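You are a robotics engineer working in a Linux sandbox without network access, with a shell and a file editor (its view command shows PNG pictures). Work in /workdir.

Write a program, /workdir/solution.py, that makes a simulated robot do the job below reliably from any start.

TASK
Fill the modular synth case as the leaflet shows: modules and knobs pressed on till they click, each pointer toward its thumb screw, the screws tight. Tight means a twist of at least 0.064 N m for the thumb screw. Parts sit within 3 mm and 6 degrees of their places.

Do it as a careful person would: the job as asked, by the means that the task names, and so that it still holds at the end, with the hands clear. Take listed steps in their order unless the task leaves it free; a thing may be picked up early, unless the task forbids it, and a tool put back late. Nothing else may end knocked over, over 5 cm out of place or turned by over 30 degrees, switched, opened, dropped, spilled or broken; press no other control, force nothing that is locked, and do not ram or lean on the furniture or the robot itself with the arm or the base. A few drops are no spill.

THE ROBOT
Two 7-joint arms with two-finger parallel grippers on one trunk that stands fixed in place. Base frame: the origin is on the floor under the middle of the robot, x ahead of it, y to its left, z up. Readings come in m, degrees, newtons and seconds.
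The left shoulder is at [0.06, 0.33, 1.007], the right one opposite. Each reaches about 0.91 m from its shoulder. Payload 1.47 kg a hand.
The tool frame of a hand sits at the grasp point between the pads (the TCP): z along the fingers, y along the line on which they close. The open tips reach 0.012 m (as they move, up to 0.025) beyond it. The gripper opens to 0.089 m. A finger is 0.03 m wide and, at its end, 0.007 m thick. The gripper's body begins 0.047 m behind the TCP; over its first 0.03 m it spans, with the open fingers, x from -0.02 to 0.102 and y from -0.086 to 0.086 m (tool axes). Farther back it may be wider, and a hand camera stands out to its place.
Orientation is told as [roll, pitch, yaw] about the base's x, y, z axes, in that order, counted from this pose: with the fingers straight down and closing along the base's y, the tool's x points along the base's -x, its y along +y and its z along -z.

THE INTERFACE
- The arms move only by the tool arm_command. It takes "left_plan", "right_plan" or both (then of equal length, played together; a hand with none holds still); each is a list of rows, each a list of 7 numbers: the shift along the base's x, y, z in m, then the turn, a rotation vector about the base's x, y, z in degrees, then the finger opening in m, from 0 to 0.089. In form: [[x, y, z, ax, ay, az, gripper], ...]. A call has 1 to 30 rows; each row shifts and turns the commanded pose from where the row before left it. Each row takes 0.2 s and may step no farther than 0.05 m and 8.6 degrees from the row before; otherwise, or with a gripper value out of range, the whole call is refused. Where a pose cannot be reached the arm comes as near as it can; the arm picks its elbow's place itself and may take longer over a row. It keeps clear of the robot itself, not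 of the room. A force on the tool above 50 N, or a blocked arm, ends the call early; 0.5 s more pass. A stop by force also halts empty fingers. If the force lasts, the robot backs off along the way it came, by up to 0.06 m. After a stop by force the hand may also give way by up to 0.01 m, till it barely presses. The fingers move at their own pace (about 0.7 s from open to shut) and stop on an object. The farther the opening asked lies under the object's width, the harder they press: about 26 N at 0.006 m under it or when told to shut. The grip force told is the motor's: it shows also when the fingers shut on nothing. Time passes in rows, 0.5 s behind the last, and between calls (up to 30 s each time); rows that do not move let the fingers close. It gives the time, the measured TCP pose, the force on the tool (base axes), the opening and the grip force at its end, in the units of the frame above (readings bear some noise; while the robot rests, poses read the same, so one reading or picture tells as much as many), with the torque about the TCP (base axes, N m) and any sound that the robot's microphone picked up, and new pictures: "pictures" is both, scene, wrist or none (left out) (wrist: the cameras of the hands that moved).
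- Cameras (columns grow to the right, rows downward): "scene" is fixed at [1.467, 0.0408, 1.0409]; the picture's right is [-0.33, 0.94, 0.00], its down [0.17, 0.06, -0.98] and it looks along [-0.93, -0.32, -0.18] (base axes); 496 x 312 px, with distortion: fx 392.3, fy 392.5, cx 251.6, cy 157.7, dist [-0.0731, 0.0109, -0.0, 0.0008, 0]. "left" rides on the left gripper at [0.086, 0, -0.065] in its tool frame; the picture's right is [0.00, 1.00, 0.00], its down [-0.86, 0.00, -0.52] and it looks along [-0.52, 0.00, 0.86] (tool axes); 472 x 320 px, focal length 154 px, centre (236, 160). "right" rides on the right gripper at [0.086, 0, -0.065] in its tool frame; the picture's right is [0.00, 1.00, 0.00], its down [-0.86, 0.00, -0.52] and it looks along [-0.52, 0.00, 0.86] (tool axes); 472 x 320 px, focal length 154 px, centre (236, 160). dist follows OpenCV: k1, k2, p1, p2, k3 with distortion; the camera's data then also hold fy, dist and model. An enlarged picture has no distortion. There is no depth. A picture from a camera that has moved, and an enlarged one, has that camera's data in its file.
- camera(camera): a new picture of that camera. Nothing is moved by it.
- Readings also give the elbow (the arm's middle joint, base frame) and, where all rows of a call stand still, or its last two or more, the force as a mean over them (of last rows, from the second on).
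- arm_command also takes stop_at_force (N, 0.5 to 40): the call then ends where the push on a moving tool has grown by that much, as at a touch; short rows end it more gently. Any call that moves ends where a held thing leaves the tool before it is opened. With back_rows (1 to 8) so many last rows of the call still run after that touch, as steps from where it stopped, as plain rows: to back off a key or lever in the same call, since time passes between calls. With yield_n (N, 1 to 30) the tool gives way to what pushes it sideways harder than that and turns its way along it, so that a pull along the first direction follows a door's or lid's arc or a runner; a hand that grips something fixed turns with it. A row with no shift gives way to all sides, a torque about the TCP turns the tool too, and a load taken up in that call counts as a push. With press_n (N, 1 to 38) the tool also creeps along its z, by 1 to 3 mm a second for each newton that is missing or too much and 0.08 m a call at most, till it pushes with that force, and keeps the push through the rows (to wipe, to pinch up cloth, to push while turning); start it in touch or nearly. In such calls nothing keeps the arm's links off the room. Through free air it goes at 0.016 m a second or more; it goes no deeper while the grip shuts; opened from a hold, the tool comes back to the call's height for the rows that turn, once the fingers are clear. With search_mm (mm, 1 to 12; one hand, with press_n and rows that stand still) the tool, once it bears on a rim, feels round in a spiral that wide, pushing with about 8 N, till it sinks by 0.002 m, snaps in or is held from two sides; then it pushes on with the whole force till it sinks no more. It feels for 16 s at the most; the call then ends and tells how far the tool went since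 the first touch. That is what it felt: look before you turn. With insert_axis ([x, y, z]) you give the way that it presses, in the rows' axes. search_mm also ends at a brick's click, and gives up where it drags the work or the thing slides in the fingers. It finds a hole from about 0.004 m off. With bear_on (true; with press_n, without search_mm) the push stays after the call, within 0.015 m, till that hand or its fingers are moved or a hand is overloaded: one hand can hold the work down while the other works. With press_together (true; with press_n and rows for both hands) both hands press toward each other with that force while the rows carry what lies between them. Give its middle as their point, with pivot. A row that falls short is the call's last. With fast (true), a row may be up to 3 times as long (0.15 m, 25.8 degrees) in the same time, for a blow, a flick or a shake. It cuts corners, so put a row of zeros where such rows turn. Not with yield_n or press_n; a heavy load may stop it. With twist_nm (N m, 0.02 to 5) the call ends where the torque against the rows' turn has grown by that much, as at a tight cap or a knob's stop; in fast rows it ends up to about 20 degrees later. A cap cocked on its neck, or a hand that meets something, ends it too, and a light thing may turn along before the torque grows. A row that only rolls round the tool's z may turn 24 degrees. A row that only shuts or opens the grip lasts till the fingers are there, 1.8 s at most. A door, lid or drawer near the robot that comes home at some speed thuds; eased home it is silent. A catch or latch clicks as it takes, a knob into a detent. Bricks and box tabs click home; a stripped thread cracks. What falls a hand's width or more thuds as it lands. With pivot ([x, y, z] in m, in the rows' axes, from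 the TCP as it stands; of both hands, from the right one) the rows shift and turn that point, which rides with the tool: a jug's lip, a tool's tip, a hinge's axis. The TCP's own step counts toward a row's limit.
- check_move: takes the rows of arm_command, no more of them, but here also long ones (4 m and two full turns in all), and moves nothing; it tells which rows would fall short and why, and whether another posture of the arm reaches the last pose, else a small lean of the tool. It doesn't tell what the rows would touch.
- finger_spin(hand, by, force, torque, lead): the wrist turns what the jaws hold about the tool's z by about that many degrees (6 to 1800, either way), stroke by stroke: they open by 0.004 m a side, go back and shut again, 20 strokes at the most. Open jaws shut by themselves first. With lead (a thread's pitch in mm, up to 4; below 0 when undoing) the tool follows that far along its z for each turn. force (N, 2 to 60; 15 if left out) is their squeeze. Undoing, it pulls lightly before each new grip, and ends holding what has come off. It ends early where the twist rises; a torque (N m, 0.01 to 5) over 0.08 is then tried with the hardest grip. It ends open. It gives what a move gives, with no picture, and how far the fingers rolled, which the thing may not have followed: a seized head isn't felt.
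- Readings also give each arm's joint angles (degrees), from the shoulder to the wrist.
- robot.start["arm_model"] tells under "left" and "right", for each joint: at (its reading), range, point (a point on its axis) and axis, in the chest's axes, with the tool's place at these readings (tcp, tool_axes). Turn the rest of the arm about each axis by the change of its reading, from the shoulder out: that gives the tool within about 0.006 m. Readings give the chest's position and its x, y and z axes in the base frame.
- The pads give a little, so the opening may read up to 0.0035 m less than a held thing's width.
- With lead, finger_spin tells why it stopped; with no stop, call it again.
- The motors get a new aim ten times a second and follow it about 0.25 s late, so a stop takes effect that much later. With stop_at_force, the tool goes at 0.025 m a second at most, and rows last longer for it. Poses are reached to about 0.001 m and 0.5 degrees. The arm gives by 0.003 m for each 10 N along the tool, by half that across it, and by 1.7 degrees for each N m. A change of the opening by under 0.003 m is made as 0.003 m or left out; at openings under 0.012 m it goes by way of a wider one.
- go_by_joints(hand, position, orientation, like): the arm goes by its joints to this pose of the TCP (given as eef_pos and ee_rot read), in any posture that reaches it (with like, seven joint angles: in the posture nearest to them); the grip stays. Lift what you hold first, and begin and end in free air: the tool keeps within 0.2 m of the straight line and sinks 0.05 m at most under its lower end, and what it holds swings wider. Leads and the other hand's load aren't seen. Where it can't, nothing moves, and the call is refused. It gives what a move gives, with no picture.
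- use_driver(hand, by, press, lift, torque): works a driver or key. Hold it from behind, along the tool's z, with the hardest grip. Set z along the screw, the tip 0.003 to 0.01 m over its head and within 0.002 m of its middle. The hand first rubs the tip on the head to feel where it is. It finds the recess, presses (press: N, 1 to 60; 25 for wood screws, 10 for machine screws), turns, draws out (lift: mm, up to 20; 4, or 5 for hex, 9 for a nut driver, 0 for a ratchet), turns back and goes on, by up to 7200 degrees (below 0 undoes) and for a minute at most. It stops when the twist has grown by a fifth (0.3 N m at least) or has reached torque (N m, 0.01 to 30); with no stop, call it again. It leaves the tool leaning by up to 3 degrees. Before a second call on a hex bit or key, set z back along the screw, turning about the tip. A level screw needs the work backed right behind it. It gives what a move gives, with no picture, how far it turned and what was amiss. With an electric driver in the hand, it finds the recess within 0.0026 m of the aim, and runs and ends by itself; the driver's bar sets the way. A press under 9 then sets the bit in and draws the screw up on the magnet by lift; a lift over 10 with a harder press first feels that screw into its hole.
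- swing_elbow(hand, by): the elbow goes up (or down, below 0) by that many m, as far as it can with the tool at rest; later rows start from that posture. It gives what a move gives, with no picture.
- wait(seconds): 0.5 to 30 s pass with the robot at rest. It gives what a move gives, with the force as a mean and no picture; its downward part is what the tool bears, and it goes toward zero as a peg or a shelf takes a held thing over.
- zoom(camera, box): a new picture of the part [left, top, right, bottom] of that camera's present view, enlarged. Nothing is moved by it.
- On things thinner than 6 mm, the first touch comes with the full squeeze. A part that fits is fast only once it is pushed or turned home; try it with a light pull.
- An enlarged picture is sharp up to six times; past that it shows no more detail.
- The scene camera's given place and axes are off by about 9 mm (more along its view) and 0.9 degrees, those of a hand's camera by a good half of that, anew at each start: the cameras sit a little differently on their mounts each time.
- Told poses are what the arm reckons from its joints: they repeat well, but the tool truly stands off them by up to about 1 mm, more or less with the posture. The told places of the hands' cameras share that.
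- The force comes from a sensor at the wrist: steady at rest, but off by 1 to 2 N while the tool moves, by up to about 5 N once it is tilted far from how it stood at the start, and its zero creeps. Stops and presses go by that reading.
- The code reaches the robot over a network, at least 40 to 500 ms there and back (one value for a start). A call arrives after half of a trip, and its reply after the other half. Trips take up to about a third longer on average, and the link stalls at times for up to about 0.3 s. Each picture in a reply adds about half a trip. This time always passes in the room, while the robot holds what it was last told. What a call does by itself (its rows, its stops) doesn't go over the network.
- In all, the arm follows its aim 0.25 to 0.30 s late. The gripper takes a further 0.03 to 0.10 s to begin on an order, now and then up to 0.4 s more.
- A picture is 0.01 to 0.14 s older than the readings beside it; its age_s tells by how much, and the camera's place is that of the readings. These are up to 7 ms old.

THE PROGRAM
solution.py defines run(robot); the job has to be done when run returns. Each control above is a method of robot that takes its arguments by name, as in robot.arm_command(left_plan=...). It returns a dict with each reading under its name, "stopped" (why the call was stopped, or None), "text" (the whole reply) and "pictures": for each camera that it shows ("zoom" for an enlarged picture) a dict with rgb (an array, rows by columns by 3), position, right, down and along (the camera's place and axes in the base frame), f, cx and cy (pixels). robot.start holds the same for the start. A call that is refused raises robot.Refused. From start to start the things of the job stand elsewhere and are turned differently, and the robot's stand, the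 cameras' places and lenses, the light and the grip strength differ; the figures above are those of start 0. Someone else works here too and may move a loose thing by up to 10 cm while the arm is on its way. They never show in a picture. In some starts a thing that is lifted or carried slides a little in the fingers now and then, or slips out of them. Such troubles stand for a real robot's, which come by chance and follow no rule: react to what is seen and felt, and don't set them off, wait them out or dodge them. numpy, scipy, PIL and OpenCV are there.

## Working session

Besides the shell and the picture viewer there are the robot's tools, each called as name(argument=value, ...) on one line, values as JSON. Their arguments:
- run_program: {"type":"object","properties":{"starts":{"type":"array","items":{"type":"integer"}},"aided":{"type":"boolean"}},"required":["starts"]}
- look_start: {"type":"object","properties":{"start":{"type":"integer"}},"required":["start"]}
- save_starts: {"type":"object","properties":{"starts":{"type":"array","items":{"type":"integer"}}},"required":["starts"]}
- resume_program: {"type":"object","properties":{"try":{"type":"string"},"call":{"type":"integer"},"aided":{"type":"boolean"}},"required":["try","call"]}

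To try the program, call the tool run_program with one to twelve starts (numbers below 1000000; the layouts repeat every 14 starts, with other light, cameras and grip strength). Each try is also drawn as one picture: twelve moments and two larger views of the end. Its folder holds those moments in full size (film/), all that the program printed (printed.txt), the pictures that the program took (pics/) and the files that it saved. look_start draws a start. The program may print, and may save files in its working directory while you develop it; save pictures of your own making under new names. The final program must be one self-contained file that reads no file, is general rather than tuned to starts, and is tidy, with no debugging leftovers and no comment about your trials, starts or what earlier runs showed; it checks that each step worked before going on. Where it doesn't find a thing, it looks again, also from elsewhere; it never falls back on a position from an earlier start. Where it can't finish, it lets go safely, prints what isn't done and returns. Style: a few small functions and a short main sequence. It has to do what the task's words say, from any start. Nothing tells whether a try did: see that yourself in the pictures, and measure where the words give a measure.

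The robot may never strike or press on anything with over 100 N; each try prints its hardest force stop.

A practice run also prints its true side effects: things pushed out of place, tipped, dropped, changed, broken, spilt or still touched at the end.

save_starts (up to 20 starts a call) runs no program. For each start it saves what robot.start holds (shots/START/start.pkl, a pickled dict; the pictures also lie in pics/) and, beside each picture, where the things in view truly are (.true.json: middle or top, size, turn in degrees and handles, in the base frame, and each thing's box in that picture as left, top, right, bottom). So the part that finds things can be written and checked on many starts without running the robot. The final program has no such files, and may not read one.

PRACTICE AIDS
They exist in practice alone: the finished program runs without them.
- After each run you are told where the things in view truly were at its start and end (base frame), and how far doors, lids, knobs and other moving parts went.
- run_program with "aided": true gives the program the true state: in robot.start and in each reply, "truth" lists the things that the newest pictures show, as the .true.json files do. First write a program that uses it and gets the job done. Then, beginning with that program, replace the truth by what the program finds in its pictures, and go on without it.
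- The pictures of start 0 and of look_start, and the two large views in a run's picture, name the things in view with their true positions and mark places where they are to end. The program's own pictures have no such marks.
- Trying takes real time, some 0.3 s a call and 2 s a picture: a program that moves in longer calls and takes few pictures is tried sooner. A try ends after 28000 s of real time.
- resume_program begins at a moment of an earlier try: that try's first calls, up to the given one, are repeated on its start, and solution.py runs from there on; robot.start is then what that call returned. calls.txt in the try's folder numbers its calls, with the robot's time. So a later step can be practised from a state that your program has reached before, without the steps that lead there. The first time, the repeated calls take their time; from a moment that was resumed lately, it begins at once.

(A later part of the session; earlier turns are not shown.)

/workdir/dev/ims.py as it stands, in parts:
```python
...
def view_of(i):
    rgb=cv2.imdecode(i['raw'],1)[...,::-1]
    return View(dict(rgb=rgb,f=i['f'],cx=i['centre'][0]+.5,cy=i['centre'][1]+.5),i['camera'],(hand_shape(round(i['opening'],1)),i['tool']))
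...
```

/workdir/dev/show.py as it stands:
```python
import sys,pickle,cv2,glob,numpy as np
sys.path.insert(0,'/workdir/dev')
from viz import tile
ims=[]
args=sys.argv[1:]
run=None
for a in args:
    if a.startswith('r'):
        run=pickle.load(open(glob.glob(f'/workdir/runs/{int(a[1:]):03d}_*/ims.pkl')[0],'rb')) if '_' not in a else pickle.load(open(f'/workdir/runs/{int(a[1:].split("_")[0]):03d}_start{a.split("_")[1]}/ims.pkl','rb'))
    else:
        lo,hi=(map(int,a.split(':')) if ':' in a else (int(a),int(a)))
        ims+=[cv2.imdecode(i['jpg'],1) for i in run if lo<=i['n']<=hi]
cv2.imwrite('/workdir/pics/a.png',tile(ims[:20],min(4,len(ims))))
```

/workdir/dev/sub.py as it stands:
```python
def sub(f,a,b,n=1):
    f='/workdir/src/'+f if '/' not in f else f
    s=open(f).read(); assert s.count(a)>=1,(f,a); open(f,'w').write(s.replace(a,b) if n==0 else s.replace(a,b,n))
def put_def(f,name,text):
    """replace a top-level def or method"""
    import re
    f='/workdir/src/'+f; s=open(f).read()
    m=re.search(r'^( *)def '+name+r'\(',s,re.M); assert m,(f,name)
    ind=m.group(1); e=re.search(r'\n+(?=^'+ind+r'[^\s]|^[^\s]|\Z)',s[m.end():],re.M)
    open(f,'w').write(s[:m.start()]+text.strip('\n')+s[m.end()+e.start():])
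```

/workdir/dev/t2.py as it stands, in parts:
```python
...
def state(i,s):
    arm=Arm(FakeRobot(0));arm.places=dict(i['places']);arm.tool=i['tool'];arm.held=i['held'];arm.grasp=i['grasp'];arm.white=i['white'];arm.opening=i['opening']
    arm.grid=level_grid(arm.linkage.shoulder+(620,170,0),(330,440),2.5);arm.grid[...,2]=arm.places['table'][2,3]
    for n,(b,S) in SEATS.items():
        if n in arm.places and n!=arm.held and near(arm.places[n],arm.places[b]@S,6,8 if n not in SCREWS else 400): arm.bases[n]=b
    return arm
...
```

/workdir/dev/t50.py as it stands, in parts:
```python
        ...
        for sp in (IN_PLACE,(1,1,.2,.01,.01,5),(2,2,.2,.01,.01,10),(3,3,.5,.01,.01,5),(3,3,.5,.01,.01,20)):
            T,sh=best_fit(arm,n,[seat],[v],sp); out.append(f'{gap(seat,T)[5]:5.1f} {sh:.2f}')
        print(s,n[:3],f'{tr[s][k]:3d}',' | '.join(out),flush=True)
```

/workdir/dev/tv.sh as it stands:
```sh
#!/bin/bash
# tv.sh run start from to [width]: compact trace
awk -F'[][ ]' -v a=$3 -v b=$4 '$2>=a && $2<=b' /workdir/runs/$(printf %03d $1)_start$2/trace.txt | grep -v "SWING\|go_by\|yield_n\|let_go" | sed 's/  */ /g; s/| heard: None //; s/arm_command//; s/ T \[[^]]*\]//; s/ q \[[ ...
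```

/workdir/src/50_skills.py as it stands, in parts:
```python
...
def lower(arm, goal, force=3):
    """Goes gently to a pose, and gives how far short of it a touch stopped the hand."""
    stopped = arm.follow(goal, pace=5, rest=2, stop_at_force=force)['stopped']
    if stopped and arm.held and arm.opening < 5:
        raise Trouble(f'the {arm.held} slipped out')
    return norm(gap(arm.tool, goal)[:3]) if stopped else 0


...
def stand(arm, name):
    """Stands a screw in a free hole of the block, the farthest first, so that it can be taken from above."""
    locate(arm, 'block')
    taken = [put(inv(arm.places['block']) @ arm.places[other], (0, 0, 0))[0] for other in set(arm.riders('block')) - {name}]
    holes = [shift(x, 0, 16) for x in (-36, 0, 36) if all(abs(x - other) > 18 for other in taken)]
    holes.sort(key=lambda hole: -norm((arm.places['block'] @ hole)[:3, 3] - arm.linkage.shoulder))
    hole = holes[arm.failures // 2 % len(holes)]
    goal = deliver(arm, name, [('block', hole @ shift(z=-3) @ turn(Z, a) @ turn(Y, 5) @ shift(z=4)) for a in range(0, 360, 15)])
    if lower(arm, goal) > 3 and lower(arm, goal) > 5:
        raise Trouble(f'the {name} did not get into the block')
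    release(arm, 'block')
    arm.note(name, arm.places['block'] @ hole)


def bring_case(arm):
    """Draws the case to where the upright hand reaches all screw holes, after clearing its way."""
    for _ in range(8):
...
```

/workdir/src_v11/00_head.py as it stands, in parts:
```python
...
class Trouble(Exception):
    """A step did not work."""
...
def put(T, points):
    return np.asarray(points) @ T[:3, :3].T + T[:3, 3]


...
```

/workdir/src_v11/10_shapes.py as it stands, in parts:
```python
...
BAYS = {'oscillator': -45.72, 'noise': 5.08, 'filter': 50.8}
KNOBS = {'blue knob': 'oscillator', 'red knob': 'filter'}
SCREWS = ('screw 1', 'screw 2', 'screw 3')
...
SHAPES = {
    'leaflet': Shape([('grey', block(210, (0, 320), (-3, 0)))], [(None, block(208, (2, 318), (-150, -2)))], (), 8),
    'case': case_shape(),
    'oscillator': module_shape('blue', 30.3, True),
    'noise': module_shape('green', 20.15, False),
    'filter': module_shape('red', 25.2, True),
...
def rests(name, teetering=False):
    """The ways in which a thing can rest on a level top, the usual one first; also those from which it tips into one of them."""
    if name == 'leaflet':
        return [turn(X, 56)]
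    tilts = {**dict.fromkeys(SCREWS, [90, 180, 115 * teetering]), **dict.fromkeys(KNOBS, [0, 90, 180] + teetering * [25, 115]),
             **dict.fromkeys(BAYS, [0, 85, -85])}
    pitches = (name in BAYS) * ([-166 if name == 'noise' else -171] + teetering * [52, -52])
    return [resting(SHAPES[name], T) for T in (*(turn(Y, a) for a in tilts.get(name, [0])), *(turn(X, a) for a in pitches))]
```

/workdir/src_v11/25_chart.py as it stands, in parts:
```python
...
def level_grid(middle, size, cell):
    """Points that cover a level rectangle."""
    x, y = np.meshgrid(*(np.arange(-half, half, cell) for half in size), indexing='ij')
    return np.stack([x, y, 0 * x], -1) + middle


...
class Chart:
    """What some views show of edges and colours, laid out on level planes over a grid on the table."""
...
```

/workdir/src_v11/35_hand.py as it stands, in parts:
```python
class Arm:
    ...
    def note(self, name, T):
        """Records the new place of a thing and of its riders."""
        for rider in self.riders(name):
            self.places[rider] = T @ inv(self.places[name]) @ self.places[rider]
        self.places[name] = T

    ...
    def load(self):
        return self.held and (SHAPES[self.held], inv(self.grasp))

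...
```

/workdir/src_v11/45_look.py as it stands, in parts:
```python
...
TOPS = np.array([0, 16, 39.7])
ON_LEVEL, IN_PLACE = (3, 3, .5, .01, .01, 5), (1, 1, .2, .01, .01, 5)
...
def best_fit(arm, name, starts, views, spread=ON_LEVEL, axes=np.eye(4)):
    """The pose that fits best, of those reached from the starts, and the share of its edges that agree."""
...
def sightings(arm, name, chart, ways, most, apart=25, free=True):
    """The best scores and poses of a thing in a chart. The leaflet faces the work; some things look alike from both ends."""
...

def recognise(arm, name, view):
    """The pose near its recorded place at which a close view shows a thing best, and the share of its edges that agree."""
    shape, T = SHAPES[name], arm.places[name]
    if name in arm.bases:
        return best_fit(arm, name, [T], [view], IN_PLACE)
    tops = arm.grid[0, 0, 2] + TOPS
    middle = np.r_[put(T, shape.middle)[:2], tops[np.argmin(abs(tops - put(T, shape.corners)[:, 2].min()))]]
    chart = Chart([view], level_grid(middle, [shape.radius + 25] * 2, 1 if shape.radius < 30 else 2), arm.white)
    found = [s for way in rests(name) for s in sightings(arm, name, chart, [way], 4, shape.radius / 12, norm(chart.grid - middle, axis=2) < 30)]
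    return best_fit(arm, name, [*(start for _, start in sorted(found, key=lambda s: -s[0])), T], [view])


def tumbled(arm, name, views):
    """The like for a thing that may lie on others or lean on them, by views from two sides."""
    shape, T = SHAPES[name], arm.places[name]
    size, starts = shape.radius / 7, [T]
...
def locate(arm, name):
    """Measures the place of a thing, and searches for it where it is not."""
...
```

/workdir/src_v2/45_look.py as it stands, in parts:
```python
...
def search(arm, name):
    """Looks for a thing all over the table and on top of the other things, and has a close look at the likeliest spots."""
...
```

View /workdir/pics/a.png

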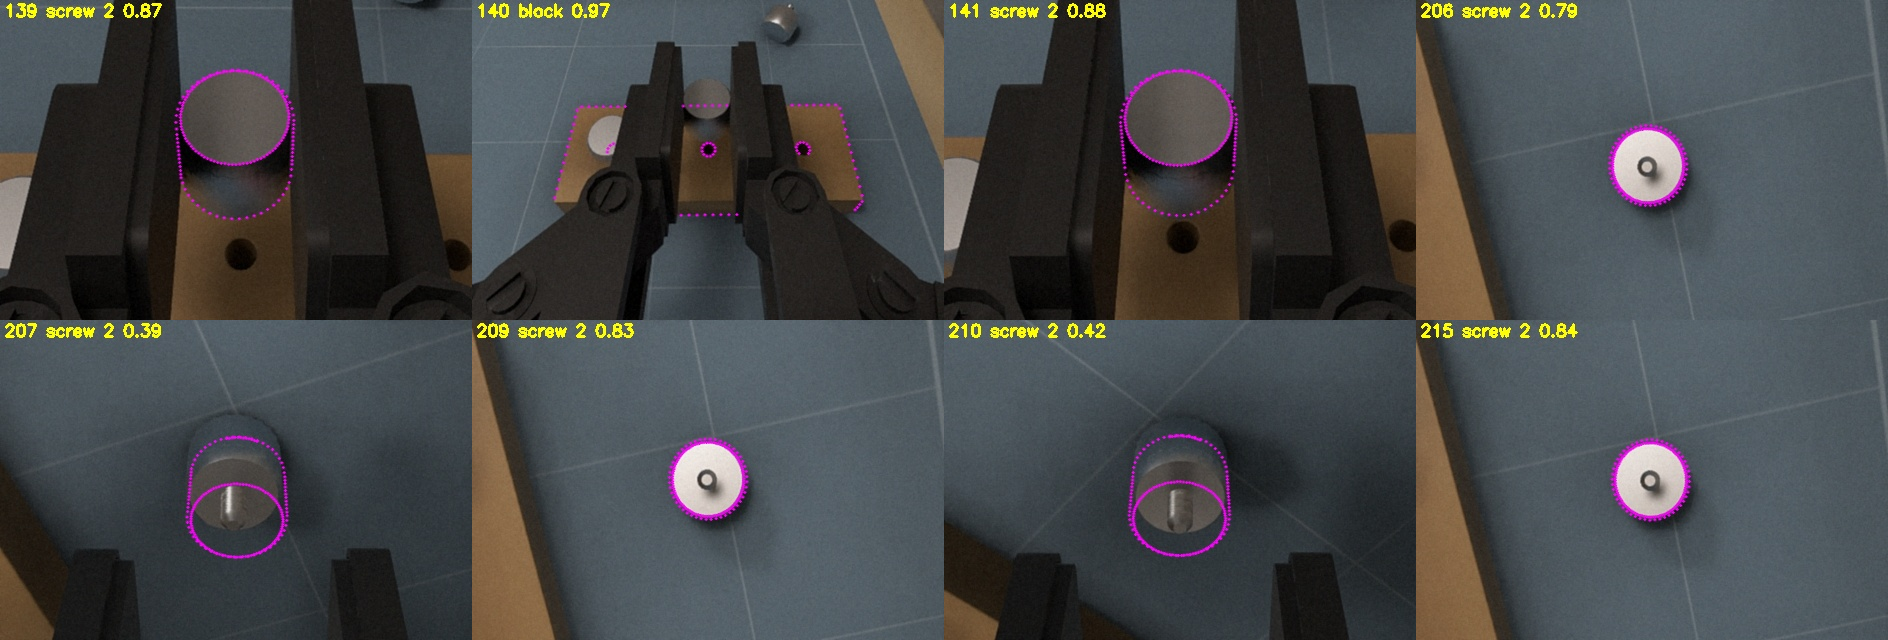

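```bash
cd /workdir && python dev/show.py r48_720 123:126 138:139 151:152 && dev/tv.sh 48 720 470 640 | grep -v "recover\|block 1.00\|block 0.9\|locate" | tail -32; cd dev; cat > t53.py <<'E'
from t2 import *
I=ims(48,724)
for n in (139,141,206,209):
    i=I[n];arm=state(i,0);v=view_of(i);print(n)
    for T0 in i['starts']:
        T,sh=best_fit(arm,i['name'],[T0],[v],*i['args'])
        ref=i['starts'][0]
        print('   up %.2f'%T[2,2],f'{sh:.2f}',put(T,SHAPES[i['name']].middle).round(1),(put(T,SHAPES[i['name']].middle)-put(T0,SHAPES[i['name']].middle)).round(1))
E
OMP_NUM_THREADS=1 python t53.py
```

```text
[475] fit 154 screw 3 0.38 [ 955.6 -382.3 739.9] d [ -4.3 2.7 2.6 -46.8 96.2 -96.2]
[482] fit 155 screw 3 0.27 [357.6 84.1 739.9] d [ 0.2 1.6 0. -0. 0. 0.1]
[487] fit 156 screw 3 0.53 [377.8 99.8 737.3] d [ 20.3 17.3 -2.6 -48.5 96.3 98. ]
[492] fit 157 screw 3 0.46 [ 853.8 -236.9 777.1] d [16.4 -6.9 -2.6 87.6 55.6 88.1]
[496] fit 158 screw 3 0.51 [ 843.3 -236.6 777. ] d [ 5.9 -6.6 -2.6 57.1 -72.9 -40.9]
[501] fit 159 screw 3 0.48 [ 831.7 -126.2 779.7] d [ 14.3 6.3 0.1 112.9 140.2 0. ]
[505] fit 160 screw 3 0.49 [ 821.5 -126. 777. ] d [ 4.1 6.6 -2.6 -90.4 44.5 -79.4]
[505] tow screw 3
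[513] *  {'stop_at_force': 3} | stop:  4 : touch F [-0.2, -0.4, 1.4] p [0.4907, -0.0704, 0.7744] w 0.0
[521] fit 161 screw 3 0.87 [494.4 -63.2 737.4] d [ 0. -7.4 0. -0. -0. -30.8]
[521] plan screw 3 w16 c0.35 t10@-31 > t75@-45 block [ 512.8 -259.8 770. ] True 2.2s
[529] fit 162 screw 3 0.94 [494.2 -63.5 737.4] d [-0.2 -0.3 0. -0. -0. -0.1]
[530] *  {'stop_at_force': 3} | stop:  10 : touch F [-0.4, -0.5, 1.6] p [0.4774, -0.0532, 0.7571] w 0.025
[545] *  {} | stop:  5 : the held thing left the tool F [0.1, -0.1, 1.2] p [0.501, -0.2579, 0.7968] w 0.0
[545] !! TROUBLE a move was  5 (right hand): the held thing left the tool; the commanded pose is now the measured one
[549] stand screw 3
[557] fit 164 screw 3 0.90 [ 520.1 -280.2 753.3] d [12.1 -6.8 -5.4 39.8 69.7 25.9]
[557] plan screw 3 w16 c0.89 t0@-1 > t0@0 table [527.7 -61.3 758.6] False 42.8s
[564] fit 165 screw 3 0.96 [ 519.8 -280.2 753.3] d [-0.3 0. -0. -0. 0. 0.4]
[571] fit 166 screw 3 held 0.62 [528.6 -61. 760.4] d [ -0.3 0.1 -0.9 0.3 -15.9 -0.1]
[575] set_down
[576] *  {'stop_at_force': 3} | stop:  7 : touch F [-0.2, -0.3, 1.8] p [0.5347, -0.0617, 0.7582] w 0.016
[584] fit 167 screw 3 0.87 [525.5 -58. 737.3] d [-3.8 3.7 0.7 0.1 0.1 -0.1]
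[584] plan screw 3 w16 c0.35 t10@-180 > t75@-60 block [ 480.2 -257.2 769.9] True 1.5s
[592] fit 168 screw 3 0.96 [525.3 -58.5 737.4] d [-0.2 -0.4 0.1 0. 0. 0.2]
[593] *  {'stop_at_force': 3} | stop:  10 : touch F [-0.5, -0.6, 2.1] p [0.5456, -0.0583, 0.7572] w 0.0256
[605] fit 169 screw 3 held 0.91 [ 489.2 -272.8 780.1] d [ 0. -0. -0.6 -0.4 -0.2 -0.8]
[609] fit 171 screw 3 held 0.91 [ 489.2 -273. 772.7] d [ 0. 0. 0. 0.1 -0. -0.2]
[614] stand screw 2
[627] fit 173 screw 2 0.91 [ 578.4 -328.6 737.4] d [ 0.2 -0.1 0.1 -0. -0. 0. ]
[627] plan screw 2 w16 c1.00 t0@-16 > t0@0 table [526.7 -57.8 757.6] False 51.6s
[633] fit 174 screw 2 0.89 [ 578.2 -328.6 737.4] d [-0.2 0. 0.1 -0. -0. -0.3]
139
   up 0.99 0.86 [ 525.7 -372.3  780.4] [0.  0.  0.2]
   up 0.99 0.87 [ 525.7 -372.3  780.3] [ 0.  -0.   3.1]
   up 0.99 0.50 [ 525.8 -371.8  774.3] [0.2 0.5 0.2]
   up 0.99 0.86 [ 525.7 -372.3  780.3] [ 0.  2. -0.]
   up 0.99 0.86 [ 525.7 -372.3  780.4] [ 0.  -2.   0.2]
   up 0.99 0.87 [ 525.7 -372.4  780.2] [-0.   3.3  3.5]
   up 0.95 0.51 [ 525.6 -369.2  775.9] [-0.  -0.4 -0.4]
141
   up 1.00 0.85 [ 525.2 -371.7  772.6] [0. 0. 0.]
   up 1.00 0.86 [ 525.2 -371.8  772.5] [ 0.  -0.1  2.9]
   up 0.99 0.52 [ 525.3 -372.4  765.3] [ 0.1 -0.6 -1.4]
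   up 1.00 0.83 [ 525.2 -371.8  772.6] [ 0.   2.  -0.3]
   up 1.00 0.84 [ 525.2 -371.7  772.7] [ 0.  -1.9  0.1]
   up 1.00 0.86 [ 525.3 -373.2  770.6] [0.2 1.9 1.4]
   up 0.95 0.49 [ 525.2 -368.7  767.9] [-0.  -0.3 -0.9]
206
   up -1.00 0.73 [ 536.4 -429.   739.6] [-0.2 -0.1  0.6]
   up 1.00 0.65 [ 536.3 -429.2  738.7] [-0.2 -0.3 -0.4]
   up -1.00 0.74 [ 536.4 -429.   739.7] [0.8 0.9 0.6]
   up 1.00 0.62 [ 536.3 -429.2  738.8] [ 0.7  0.7 -0.3]
   up -1.00 0.73 [ 536.4 -429.   739.6] [ 0.8 -1.1  0.6]
   up -1.00 0.73 [ 536.4 -429.   739.6] [-1.2  0.9  0.6]
   up 1.00 0.67 [ 536.4 -429.3  738.6] [-1.2  0.6 -0.4]
   up 1.00 0.67 [ 536.2 -429.2  738.7] [ 0.7 -1.3 -0.3]
   up 0.00 0.48 [ 534.5 -425.6  736.4] [-0.   0.3 -0. ]
   up -0.00 0.50 [ 540.1 -429.7  736.5] [ 0.5 -0.8  0. ]
   up 0.00 0.51 [ 537.  -429.2  736.4] [ 0.5 -0.3 -0. ]
   up -0.00 0.46 [ 532.5 -428.6  736.4] [-0.   0.3 -0. ]
   up -1.00 0.74 [ 536.4 -429.   739.7] [-1.   1.1  0.6]
209
   up -1.00 0.72 [ 536.5 -429.3  739.7] [-0.1 -0.3  0.6]
   up 1.00 0.72 [ 536.4 -429.5  738.6] [-0.2 -0.5 -0.5]
   up -1.00 0.72 [ 536.5 -429.3  739.7] [0.9 0.7 0.6]
   up -1.00 0.72 [ 536.5 -429.3  739.7] [-1.1  0.7  0.6]
   up 1.00 0.63 [ 536.3 -429.5  738.8] [ 0.7  0.5 -0.3]
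   up 1.00 0.62 [ 536.3 -429.5  738.8] [-1.3  0.5 -0.3]
   up 1.00 0.67 [ 536.4 -429.5  738.6] [ 1.7 -0.4 -0.5]
   up -1.00 0.72 [ 536.5 -429.3  739.7] [-1.1 -1.3  0.6]
   up 0.00 0.44 [ 536.8 -429.5  736.5] [ 0.2 -0.5  0. ]
   up -0.00 0.46 [ 534.5 -425.8  736.4] [-0.1  0.2 -0. ]
   up 0.00 0.46 [ 536.8 -425.6  736.5] [ 0.2 -0.6  0. ]
   up 0.00 0.43 [ 530.4 -431.9  736.4] [ 0.8  0.1 -0. ]
   up 1.00 0.88 [ 536.4 -429.5  738. ] [ 0.  -0.2 -0.6]
```

View /workdir/pics/a.png

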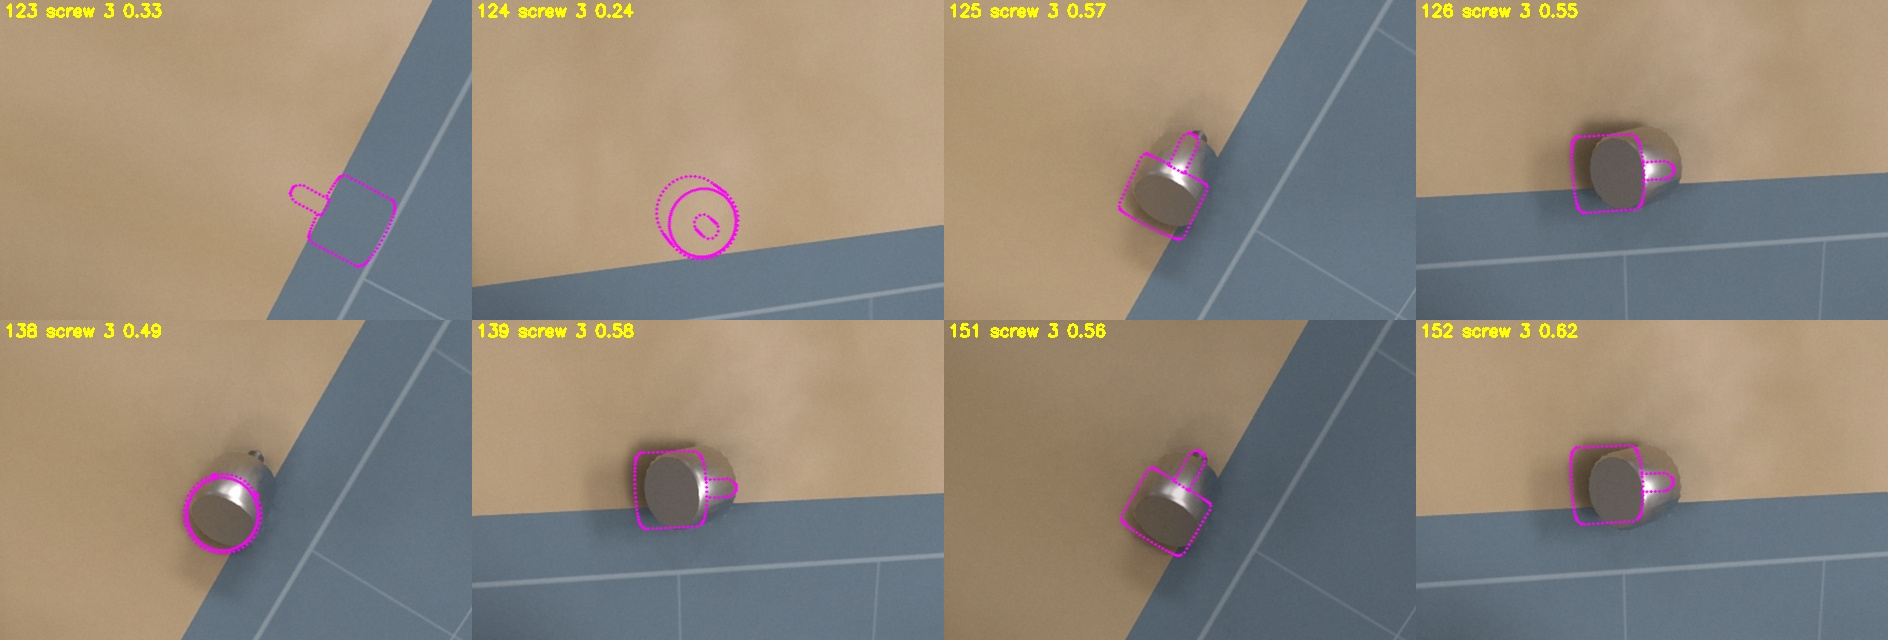

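```bash
cd /workdir/dev && cat > t54.py <<'E'
from t2 import *
import collections
C=collections.Counter();tips=[];jumps=[]
for f in sorted(glob.glob('/workdir/runs/03[3-9]*/ims.pkl')+glob.glob('/workdir/runs/04*/ims.pkl')):
    try: I=pickle.load(open(f,'rb'))
    except Exception: continue
    tag=f.split('/')[3]
    for i in I:
        if i['name'] in SCREWS and i['T'] is not None:
            z=put(i['T'],SHAPES[i['name']].middle)[2]
            if i['held']==i['name']:
                d=put(i['T'],SHAPES[i['name']].middle)-put(i['starts'][0],SHAPES[i['name']].middle)
                jumps.append((norm(d),tag,i['n'],i['share']))
            elif len(i['starts'])==1 and i['args'] and z<743 and abs(i['T'][2,2])>.9 and i['opening']<35 and i['opening']>20:
                C[round(i['T'][2,2]),i['share']>.55]+=1
                if i['T'][2,2]>0: tips.append((tag,i['n'],round(i['share'],2)))
print(C);print(tips)
a=np.array([j[0] for j in jumps]);print(len(a),np.percentile(a,[50,90,95,99]).round(2));print([(round(d,1),t,n,round(s,2)) for d,t,n,s in jumps if d>1.5])
E
OMP_NUM_THREADS=1 python t54.py
```

```text
Counter({(-1, np.True_): 33, (1, np.False_): 5, (1, np.True_): 4, (-1, np.False_): 1})
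[('045_start620', 147, np.float32(0.38)), ('045_start620', 150, np.float32(0.41)), ('045_start621', 162, np.float32(0.82)), ('045_start624', 147, np.float32(0.55)), ('045_start624', 197, np.float32(0.95)), ('045_start625', 184, np.float32(0.81)), ('048_start724', 207, np.float32(0.39)), ('048_start724', 210, np.float32(0.42)), ('048_start724', 213, np.float32(0.39))]
1258 [0.28 1.17 2.3  2.93]
[(np.float64(3.2), '033_start200', 133, np.float32(0.92)), (np.float64(2.3), '033_start200', 142, np.float32(0.83)), (np.float64(2.6), '033_start202', 123, np.float32(0.55)), (np.float64(2.3), '033_start202', 138, np.float32(0.88)), (np.float64(2.7), '033_start204', 134, np.float32(0.83)), (np.float64(2.9), '033_start205', 130, np.float32(0.89)), (np.float64(2.4), '033_start205', 145, np.float32(0.87)), (np.float64(3.6), '033_start206', 138, np.float32(0.95)), (np.float64(2.2), '033_start207', 128, np.float32(0.89)), (np.float64(2.4), '033_start208', 140, np.float32(0.86)), (np.float64(1.8), '033_start209', 174, np.float32(0.84)), (np.float64(2.5), '033_start209', 189, np.float32(0.9)), (np.float64(2.9), '033_start213', 127, np.float32(0.88)), (np.float64(2.3), '034_start300', 123, np.float32(0.95)), (np.float64(2.3), '034_start300', 138, np.float32(0.91)), (np.float64(2.4), '034_start301', 167, np.float32(0.91)), (np.float64(2.2), '034_start302', 133, np.float32(0.89)), (np.float64(2.4), '034_start303', 133, np.float32(0.89)), (np.float64(2.4), '034_start303', 142, np.float32(0.77)), (np.float64(2.7), '034_start304', 120, np.float32(0.93)), (np.float64(2.9), '034_start305', 126, np.float32(0.81)), (np.float64(2.0), '034_start306', 144, np.float32(0.83)), (np.float64(1.5), '034_start308', 125, np.float32(0.89)), (np.float64(4.4), '034_start308', 131, np.float32(0.69)), (np.float64(2.6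), '034_start309', 121, np.float32(0.91)), (np.float64(2.4), '034_start311', 128, np.float32(0.9)), (np.float64(2.4), '042_start504', 144, np.float32(0.9)), (np.float64(2.4), '042_start507', 263, np.float32(0.95)), (np.float64(3.6), '042_start508', 128, np.float32(0.85)), (np.float64(2.3), '042_start508', 137, np.float32(0.84)), (np.float64(2.6), '042_start510', 122, np.float32(0.86)), (np.float64(2.4), '042_start510', 137, np.float32(0.81)), (np.float64(2.4), '042_start512', 138, np.float32(0.84)), (np.float64(2.2), '042_start512', 147, np.float32(0.96)), (np.float64(2.6), '042_start513', 129, np.float32(0.94)), (np.float64(2.6), '042_start513', 132, np.float32(0.89)), (np.float64(2.5), '042_start513', 138, np.float32(0.93)), (np.float64(2.4), '042_start515', 120, np.float32(0.95)), (np.float64(1.6), '042_start517', 135, np.float32(0.95)), (np.float64(2.5), '043_start518', 128, np.float32(0.96)), (np.float64(6.8), '043_start519', 125, np.float32(0.72)), (np.float64(2.7), '043_start520', 138, np.float32(0.88)), (np.float64(2.5), '043_start521', 125, np.float32(0.85)), (np.float64(2.6), '043_start522', 142, np.float32(0.85)), (np.float64(1.8), '043_start522', 168, np.float32(0.8)), (np.float64(2.9), '043_start525', 149, np.float32(0.87)), (np.float64(2.3), '043_start529', 121, np.float32(0.89)), (np.float64(2.0), '043_start530', 154, np.float32(0.71)), (np.float64(2.1), '044_start601', 130, np.float32(0.89)), (np.float64(8.0), '044_start601', 175, np.float32(0.95)), (np.float64(1.9), '044_start603', 135, np.float32(0.88)), (np.float64(2.4), '044_start604', 133, np.float32(0.94)), (np.float64(2.4), '044_start604', 147, np.float32(0.89)), (np.float64(1.6), '044_start604', 189, np.float32(0.92)), (np.float64(1.9), '044_start605', 133, np.float32(0.88)), (np.float64(2.1), '044_start605',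 142, np.float32(0.88)), (np.float64(1.6), '044_start608', 125, np.float32(0.89)), (np.float64(2.2), '044_start608', 141, np.float32(0.58)), (np.float64(2.8), '044_start608', 159, np.float32(0.78)), (np.float64(2.5), '044_start611', 129, np.float32(0.85)), (np.float64(1.6), '044_start611', 145, np.float32(0.93)), (np.float64(2.1), '045_start616', 150, np.float32(0.88)), (np.float64(2.6), '045_start619', 144, np.float32(0.98)), (np.float64(2.4), '045_start619', 159, np.float32(0.92)), (np.float64(2.5), '045_start620', 127, np.float32(0.87)), (np.float64(4.1), '045_start620', 169, np.float32(0.9)), (np.float64(2.7), '045_start621', 163, np.float32(0.76)), (np.float64(1.9), '045_start621', 179, np.float32(0.95)), (np.float64(2.4), '045_start624', 166, np.float32(0.84)), (np.float64(2.1), '045_start624', 198, np.float32(0.87)), (np.float64(2.1), '045_start625', 125, np.float32(0.93)), (np.float64(2.0), '045_start625', 185, np.float32(0.87)), (np.float64(3.0), '045_start626', 252, np.float32(0.96)), (np.float64(2.3), '046_start701', 133, np.float32(0.86)), (np.float64(4.0), '046_start702', 148, np.float32(0.92)), (np.float64(2.1), '046_start703', 138, np.float32(0.85)), (np.float64(1.8), '046_start704', 128, np.float32(0.71)), (np.float64(2.8), '046_start704', 143, np.float32(0.89)), (np.float64(2.3), '046_start706', 131, np.float32(0.91)), (np.float64(2.6), '046_start709', 125, np.float32(0.89)), (np.float64(2.0), '046_start709', 134, np.float32(0.89)), (np.float64(3.2), '046_start710', 127, np.float32(0.89)), (np.float64(2.3), '046_start711', 120, np.float32(0.79)), (np.float64(2.2), '047_start712', 143, np.float32(0.83)), (np.float64(3.0), '047_start713', 145, np.float32(0.87)), (np.float64(1.8), '047_start714', 137, np.float32(0.96)), (np.float64(2.0), '047_start715', 134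, np.float32(0.91)), (np.float64(2.2), '047_start717', 143, np.float32(0.94)), (np.float64(2.7), '047_start718', 135, np.float32(0.93)), (np.float64(2.7), '047_start718', 150, np.float32(0.83)), (np.float64(2.6), '048_start720', 175, np.float32(0.86)), (np.float64(2.5), '048_start722', 136, np.float32(0.85)), (np.float64(2.5), '048_start723', 125, np.float32(0.9)), (np.float64(2.0), '048_start723', 134, np.float32(0.83)), (np.float64(3.0), '048_start724', 130, np.float32(0.94)), (np.float64(2.5), '048_start724', 141, np.float32(0.88)), (np.float64(2.3), '048_start724', 218, np.float32(0.96)), (np.float64(2.8), '048_start725', 121, np.float32(0.83))]
```

```bash
cd /workdir/dev && python - <<'E'
from sub import *
sub('10_shapes.py',"""    tilts = {**dict.fromkeys(SCREWS, [90, 180, 115 * teetering]), **dict.fromkeys(KNOBS, [0, 90, 180] + teetering * [25, 115]),
             **dict.fromkeys(BAYS, [0, 85, -85])}""","""    tilts = {**dict.fromkeys(SCREWS, [90, 180] + ([115] if teetering else [0, 51])),
             **dict.fromkeys(KNOBS, [0, 90, 180] + teetering * [25, 115]), **dict.fromkeys(BAYS, [0, 85, -85])}""")
sub('45_look.py',"""    return best_fit(arm, name, [*(start for _, start in sorted(found, key=lambda s: -s[0])), T], [view])""",
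"""    return best_fit(arm, name, [start for _, start in sorted(found, key=lambda s: -s[0])] + [T] * (name not in SCREWS), [view])""")
sub('50_skills.py',"""    arm.note(name, arm.places['block'] @ hole)
""","""    arm.note(name, arm.places['block'] @ hole)
    locate(arm, name)
    if name not in arm.bases:
        raise Trouble(f'the {name} fell off the block')
""")
E
cat > t55.py <<'E'
from t2 import *
def redo(run,s,ns=None):
    I=ims(run,s)
    for n,i in I.items():
        if (n in ns if ns else i['name'] in SCREWS and not i['held'] and len(i['starts'])>2 and i['share']>.6):
            arm=state(i,0);arm.bases.pop(i['name'],None)
            T,sh=recognise(arm,i['name'],view_of(i))
            S=SHAPES[i['name']]
            if T is None: print(run,s,n,'none',i['share']);continue
            d=norm(put(T,S.middle)-put(i['T'],S.middle))
            if ns or abs(T[2,2]-i['T'][2,2])>.1 or d>1 or sh<i['share']-.08: print(run,s,n,f"was up {i['T'][2,2]:.2f} {i['share']:.2f} now up {T[2,2]:.2f} {sh:.2f} d {d:.1f}",flush=True)
            else: print('.',end='',flush=True)
redo(48,720,[125,126,138,139,151,152]);redo(48,724,[206,209,212,215])
for s in (616,619,620,621,624,625): redo(45,s)
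for s in range(700,712): redo(46,s)
E
OMP_NUM_THREADS=1 python t55.py; cd ..; python - <<'E'
import glob,re
for f in sorted(glob.glob('runs/04*/trace.txt')):
    L=[l for l in open(f) if 'SWING' not in l and 'go_by' not in l]
    for k,l in enumerate(L[:-3]):
        if 'held' in l and 'screw' in l and "'stop_at_force': 3}" in L[k+1] and "'stop_at_force': 3}" in L[k+2] and 'block' in L[k-1]:
            z=[float(re.search(r' p \[[^,]*, [^,]*, ([0-9.]*)',x).group(1)) for x in L[k+1:k+3]]
            print(f[5:17],l.split()[0],z,L[k+3][:70].strip())
E
```

```text
48 720 125 was up -0.00 0.57 now up 0.63 0.78 d 3.9
48 720 126 was up 0.00 0.55 now up 0.63 0.86 d 5.2
48 720 138 was up 1.00 0.49 now up 0.63 0.78 d 7.2
48 720 139 was up 0.00 0.58 now up 0.63 0.87 d 3.3
48 720 151 was up -0.00 0.56 now up 0.63 0.76 d 2.7
48 720 152 was up 0.00 0.62 now up 0.63 0.84 d 5.0
48 724 206 was up 1.00 0.79 now up -1.00 0.73 d 1.1
48 724 209 was up 1.00 0.83 now up -1.00 0.76 d 1.7
48 724 212 was up 1.00 0.84 now up -1.00 0.77 d 2.2
48 724 215 was up 1.00 0.84 now up 1.00 0.85 d 1.7
................45 619 128 was up 0.00 0.89 now up -0.00 0.77 d 0.6
.....................45 620 164 was up -0.00 0.91 now up -0.00 0.88 d 7.9
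............45 621 142 was up -0.00 0.90 now up 0.00 0.72 d 0.8
...........45 624 138 was up 1.00 0.61 now up 0.63 0.89 d 9.0
..............45 625 138 was up -0.00 0.74 now up -0.00 0.67 d 1.3
...................46 702 96 was up -0.00 0.61 now up -0.00 0.63 d 1.4
..............................................................46 710 128 was up -0.00 0.95 now up 0.00 0.94 d 1.3
........045_start621 [604 [0.7787, 0.7788] [609 t1072] !! TROUBLE the screw 1 did not get into the block
048_start724 [361 [0.7761, 0.7761] [364 t650] let_go q [ 44.  49. -23. 106. -48.  77. 147.]
```

```bash
cd /workdir/dev && python - <<'E'
from sub import *
sub('10_shapes.py',"else [0, 51])","else [51, 0])")
put_def('45_look.py','recognise','''
def recognise(arm, name, view):
    """The pose near its recorded place at which a close view shows a thing best, and the share of its edges that agree.

    From above, a screw on its tip looks much like one on its head, so that rare way is weighed only after failures."""
    shape, T = SHAPES[name], arm.places[name]
    if name in arm.bases:
        return best_fit(arm, name, [T], [view], IN_PLACE)
    ways = rests(name)[:-1] if name in SCREWS and arm.failures < 2 else rests(name)
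    tops = arm.grid[0, 0, 2] + TOPS
    middle = np.r_[put(T, shape.middle)[:2], tops[np.argmin(abs(tops - put(T, shape.corners)[:, 2].min()))]]
    chart = Chart([view], level_grid(middle, [shape.radius + 25] * 2, 1 if shape.radius < 30 else 2), arm.white)
    found = [s for way in ways for s in sightings(arm, name, chart, [way], 4, shape.radius / 12, norm(chart.grid - middle, axis=2) < 30)]
    return best_fit(arm, name, [*(start for _, start in sorted(found, key=lambda s: -s[0])), T], [view])
''')
sub('50_skills.py',"if lower(arm, goal) > 3 and lower(arm, goal) > 5:","if lower(arm, goal) > 3 and lower(arm, goal) > 4:")
E
sed -i 's/^for s in range(700,712).*//; s/(616,619,620,621,624,625)/(620,621,624,625)/' t55.py; OMP_NUM_THREADS=1 python t55.py; echo; cat /tmp/mc_c.txt | grep -c OK; grep "FAIL\|!\|Error" /tmp/mc_c.txt | cut -c1-200; cd ..; grep -h "fit.*screw.*\] d" runs/046*/trace.txt runs/048*/trace.txt | grep -v held | awk '{ if ($0 ~ / 74[67]\.[0-9]* *\]/) print $7}' | sort -n | head -12 | tr '\n' ' '
```

```text
48 720 125 was up -0.00 0.57 now up 0.63 0.78 d 3.9
48 720 126 was up 0.00 0.55 now up 0.63 0.86 d 5.2
48 720 138 was up 1.00 0.49 now up 0.63 0.78 d 7.2
48 720 139 was up 0.00 0.58 now up 0.63 0.87 d 3.3
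48 720 151 was up -0.00 0.56 now up 0.63 0.76 d 2.7
48 720 152 was up 0.00 0.62 now up 0.63 0.84 d 5.0
48 724 206 was up 1.00 0.79 now up -1.00 0.73 d 1.1
48 724 209 was up 1.00 0.83 now up 1.00 0.88 d 0.0
48 724 212 was up 1.00 0.84 now up 1.00 0.85 d 0.0
48 724 215 was up 1.00 0.84 now up 1.00 0.85 d 0.0
........45 620 146 was up 1.00 0.71 now up -1.00 0.68 d 1.1
....45 620 164 was up -0.00 0.91 now up -0.00 0.88 d 7.9
..45 620 175 was up 1.00 0.83 now up -1.00 0.74 d 1.2
.........45 621 142 was up -0.00 0.90 now up 0.00 0.72 d 0.8
..45 621 167 was up 1.00 0.87 now up 1.00 0.86 d 1.2
........45 624 138 was up 1.00 0.61 now up 0.63 0.89 d 9.0
...................
33
129 OK 96s or nex2 fr s3 !the hand did not get to its place s3 !the hand did not get to its place s3 !the hand did not get to its place TOW s3 !the hand did not get to its place s3 s2x2 s1x2 DRAW18 ne
132 OK 96s or TOWx6 !the noise was taken anew too often DRAW16 or TOW nex2 fr s3x2 s2x2 s1 DRAW16 ne s1 s2 s3 bb rb
0.30 0.31 0.33 0.34 0.36 0.37 0.67 0.67 0.68 0.69 0.70 0.72 
```

```bash
cd /workdir; ls; ls src dev; wc -l src/*; cat build.sh; cat /tmp/mc_c.txt 2>/dev/null | tail -20
```

```text
build.sh
dev
lst.py
mont.py
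pics
runs
shots
solution.py
src
src_v1
src_v10
src_v11
src_v2
src_v3
src_v4
src_v5
src_v6
src_v7
src_v8
src_v9
start0
dev:
base.py
data.py
drop.py
drop2.py
drop3.py
drop4.py
e1.py
e10.py
e11.py
e12.py
e13.py
e2.py
e3.py
e4.py
e5.py
e6.py
e7.py
e8.py
e9.py
edgeviz.py
first.pkl
fit.py
flip.py
ims.py
joint.pkl
kin.py
lib.py
mc.py
mkresume.py
modonly.py
noscrews.py
post1.py
press_stats.py
probe.py
resume.py
show.py
skew.py
sol_a.py
sol_v5_trace.py
sub.py
surv.py
t.py
t1.py
t10.py
t11.py
t12.py
t13.py
t14.py
t15.py
t16.py
t17.py
t18.py
t19.py
t2.py
t20.py
t21.py
t22.py
t23.py
t24.py
t25.py
t26.py
t3.py
t30.py
t31.py
t32.py
t33.py
t34.py
t35.py
t36.py
t37.py
t38.py
t39.py
t4.py
t40.py
t41.py
t42.py
t43.py
t44.py
t45.py
t5.py
t50.py
t51.py
t52.py
t53.py
t54.py
t55.py
t6.py
t7.py
t8.py
t9.py
t_cal.py
t_joint.py
t_lay.py
t_plan.py
t_screw.py
tr.sh
trace.py
tumb.pkl
tv.sh
viz.py
x_arm.py

src:
00_head.py
10_shapes.py
20_vision.py
25_chart.py
30_arm.py
35_hand.py
40_plan.py
45_look.py
50_skills.py
60_main.py
   63 src/00_head.py
  171 src/10_shapes.py
  108 src/20_vision.py
  118 src/25_chart.py
   63 src/30_arm.py
  169 src/35_hand.py
  191 src/40_plan.py
  245 src/45_look.py
  276 src/50_skills.py
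   90 src/60_main.py
 1494 total
#!/bin/bash
cd /workdir; cat src/*.py "$@" > solution.py && OMP_NUM_THREADS=1 python -c "import runpy; runpy.run_path('solution.py')['run']; print('loads')"
114 OK 69s or nex3 fr s3 s2x2 s1 DRAW11 ne s1 s2 s3 bb rb
115 OK 99s or TOWx2 nex3 fr s3x2 s2 s1x2 DRAW5 ne s1 s2 s3 bb rb
116 OK 58s or nex2 fr s3x2 s2 s1x2 s2 s3 bb rb
117 OK 97s or nex2 fr s3 s2x2 s1x2 bb DRAW13 ne s1 s2 s3 bb rb
118 OK 21s or nex2 fr s3 s2 s1 DRAW10 ne s1 s2 s3 bb rb
119 OK 93s or nex2 fr s3 s2x2 s1x2 DRAW14 ne s1 s2 s3 bb rb
120 OK 95s or TOW nex3 fr s3x2 s2 s1x3 s2 s3 bb rb
121 OK 22s or TOW nex2 fr s3 s2 s1 DRAW15 ne s1 s2 s3 bb rb
122 OK 101s orx2 nex4 fr s3x2 s2x2 s1 DRAW22 ne s1 s2 s3 bb rb
123 OK 55s or nex2 fr s3x2 s2 s1x2 s2 s3 bb rb
124 OK 56s orx2 ne fr s3 s2x2 s1 DRAW18 ne s1 s2 s3 bb rb
125 OK 62s or nex3 fr s3 s2 s1x2 DRAW4 ne s1 s2 s3 bb rb
126 OK 22s or TOW nex2 fr s3 s2 s1 DRAW8 ne s1 s2 s3 bb rb
127 OK 90s or ne fr s3x2 s2x2 s1 DRAW7 ne s1 s2 s3 bb rb
128 OK 60s or nex3 fr s3x2 s2 s1 DRAW3 ne s1 s2 s3 bb rb
129 OK 96s or nex2 fr s3 !the hand did not get to its place s3 !the hand did not get to its place s3 !the hand did not get to its place TOW s3 !the hand did not get to its place s3 s2x2 s1x2 DRAW18 ne s1 s2 s3 bb rb
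130 OK 95s or nex2 fr s3 s2x2 s1x2 DRAW15 ne s1 s2 s3 bb rb
131 OK 60s or nex3 fr s3 s2x2 s1x2 s2 s3 bb rb
132 OK 96s or TOWx6 !the noise was taken anew too often DRAW16 or TOW nex2 fr s3x2 s2x2 s1 DRAW16 ne s1 s2 s3 bb rb
133 OK 18s orx2 ne fr s3 s2 s1 DRAW6 ne s1 s2 s3 bb rb
```

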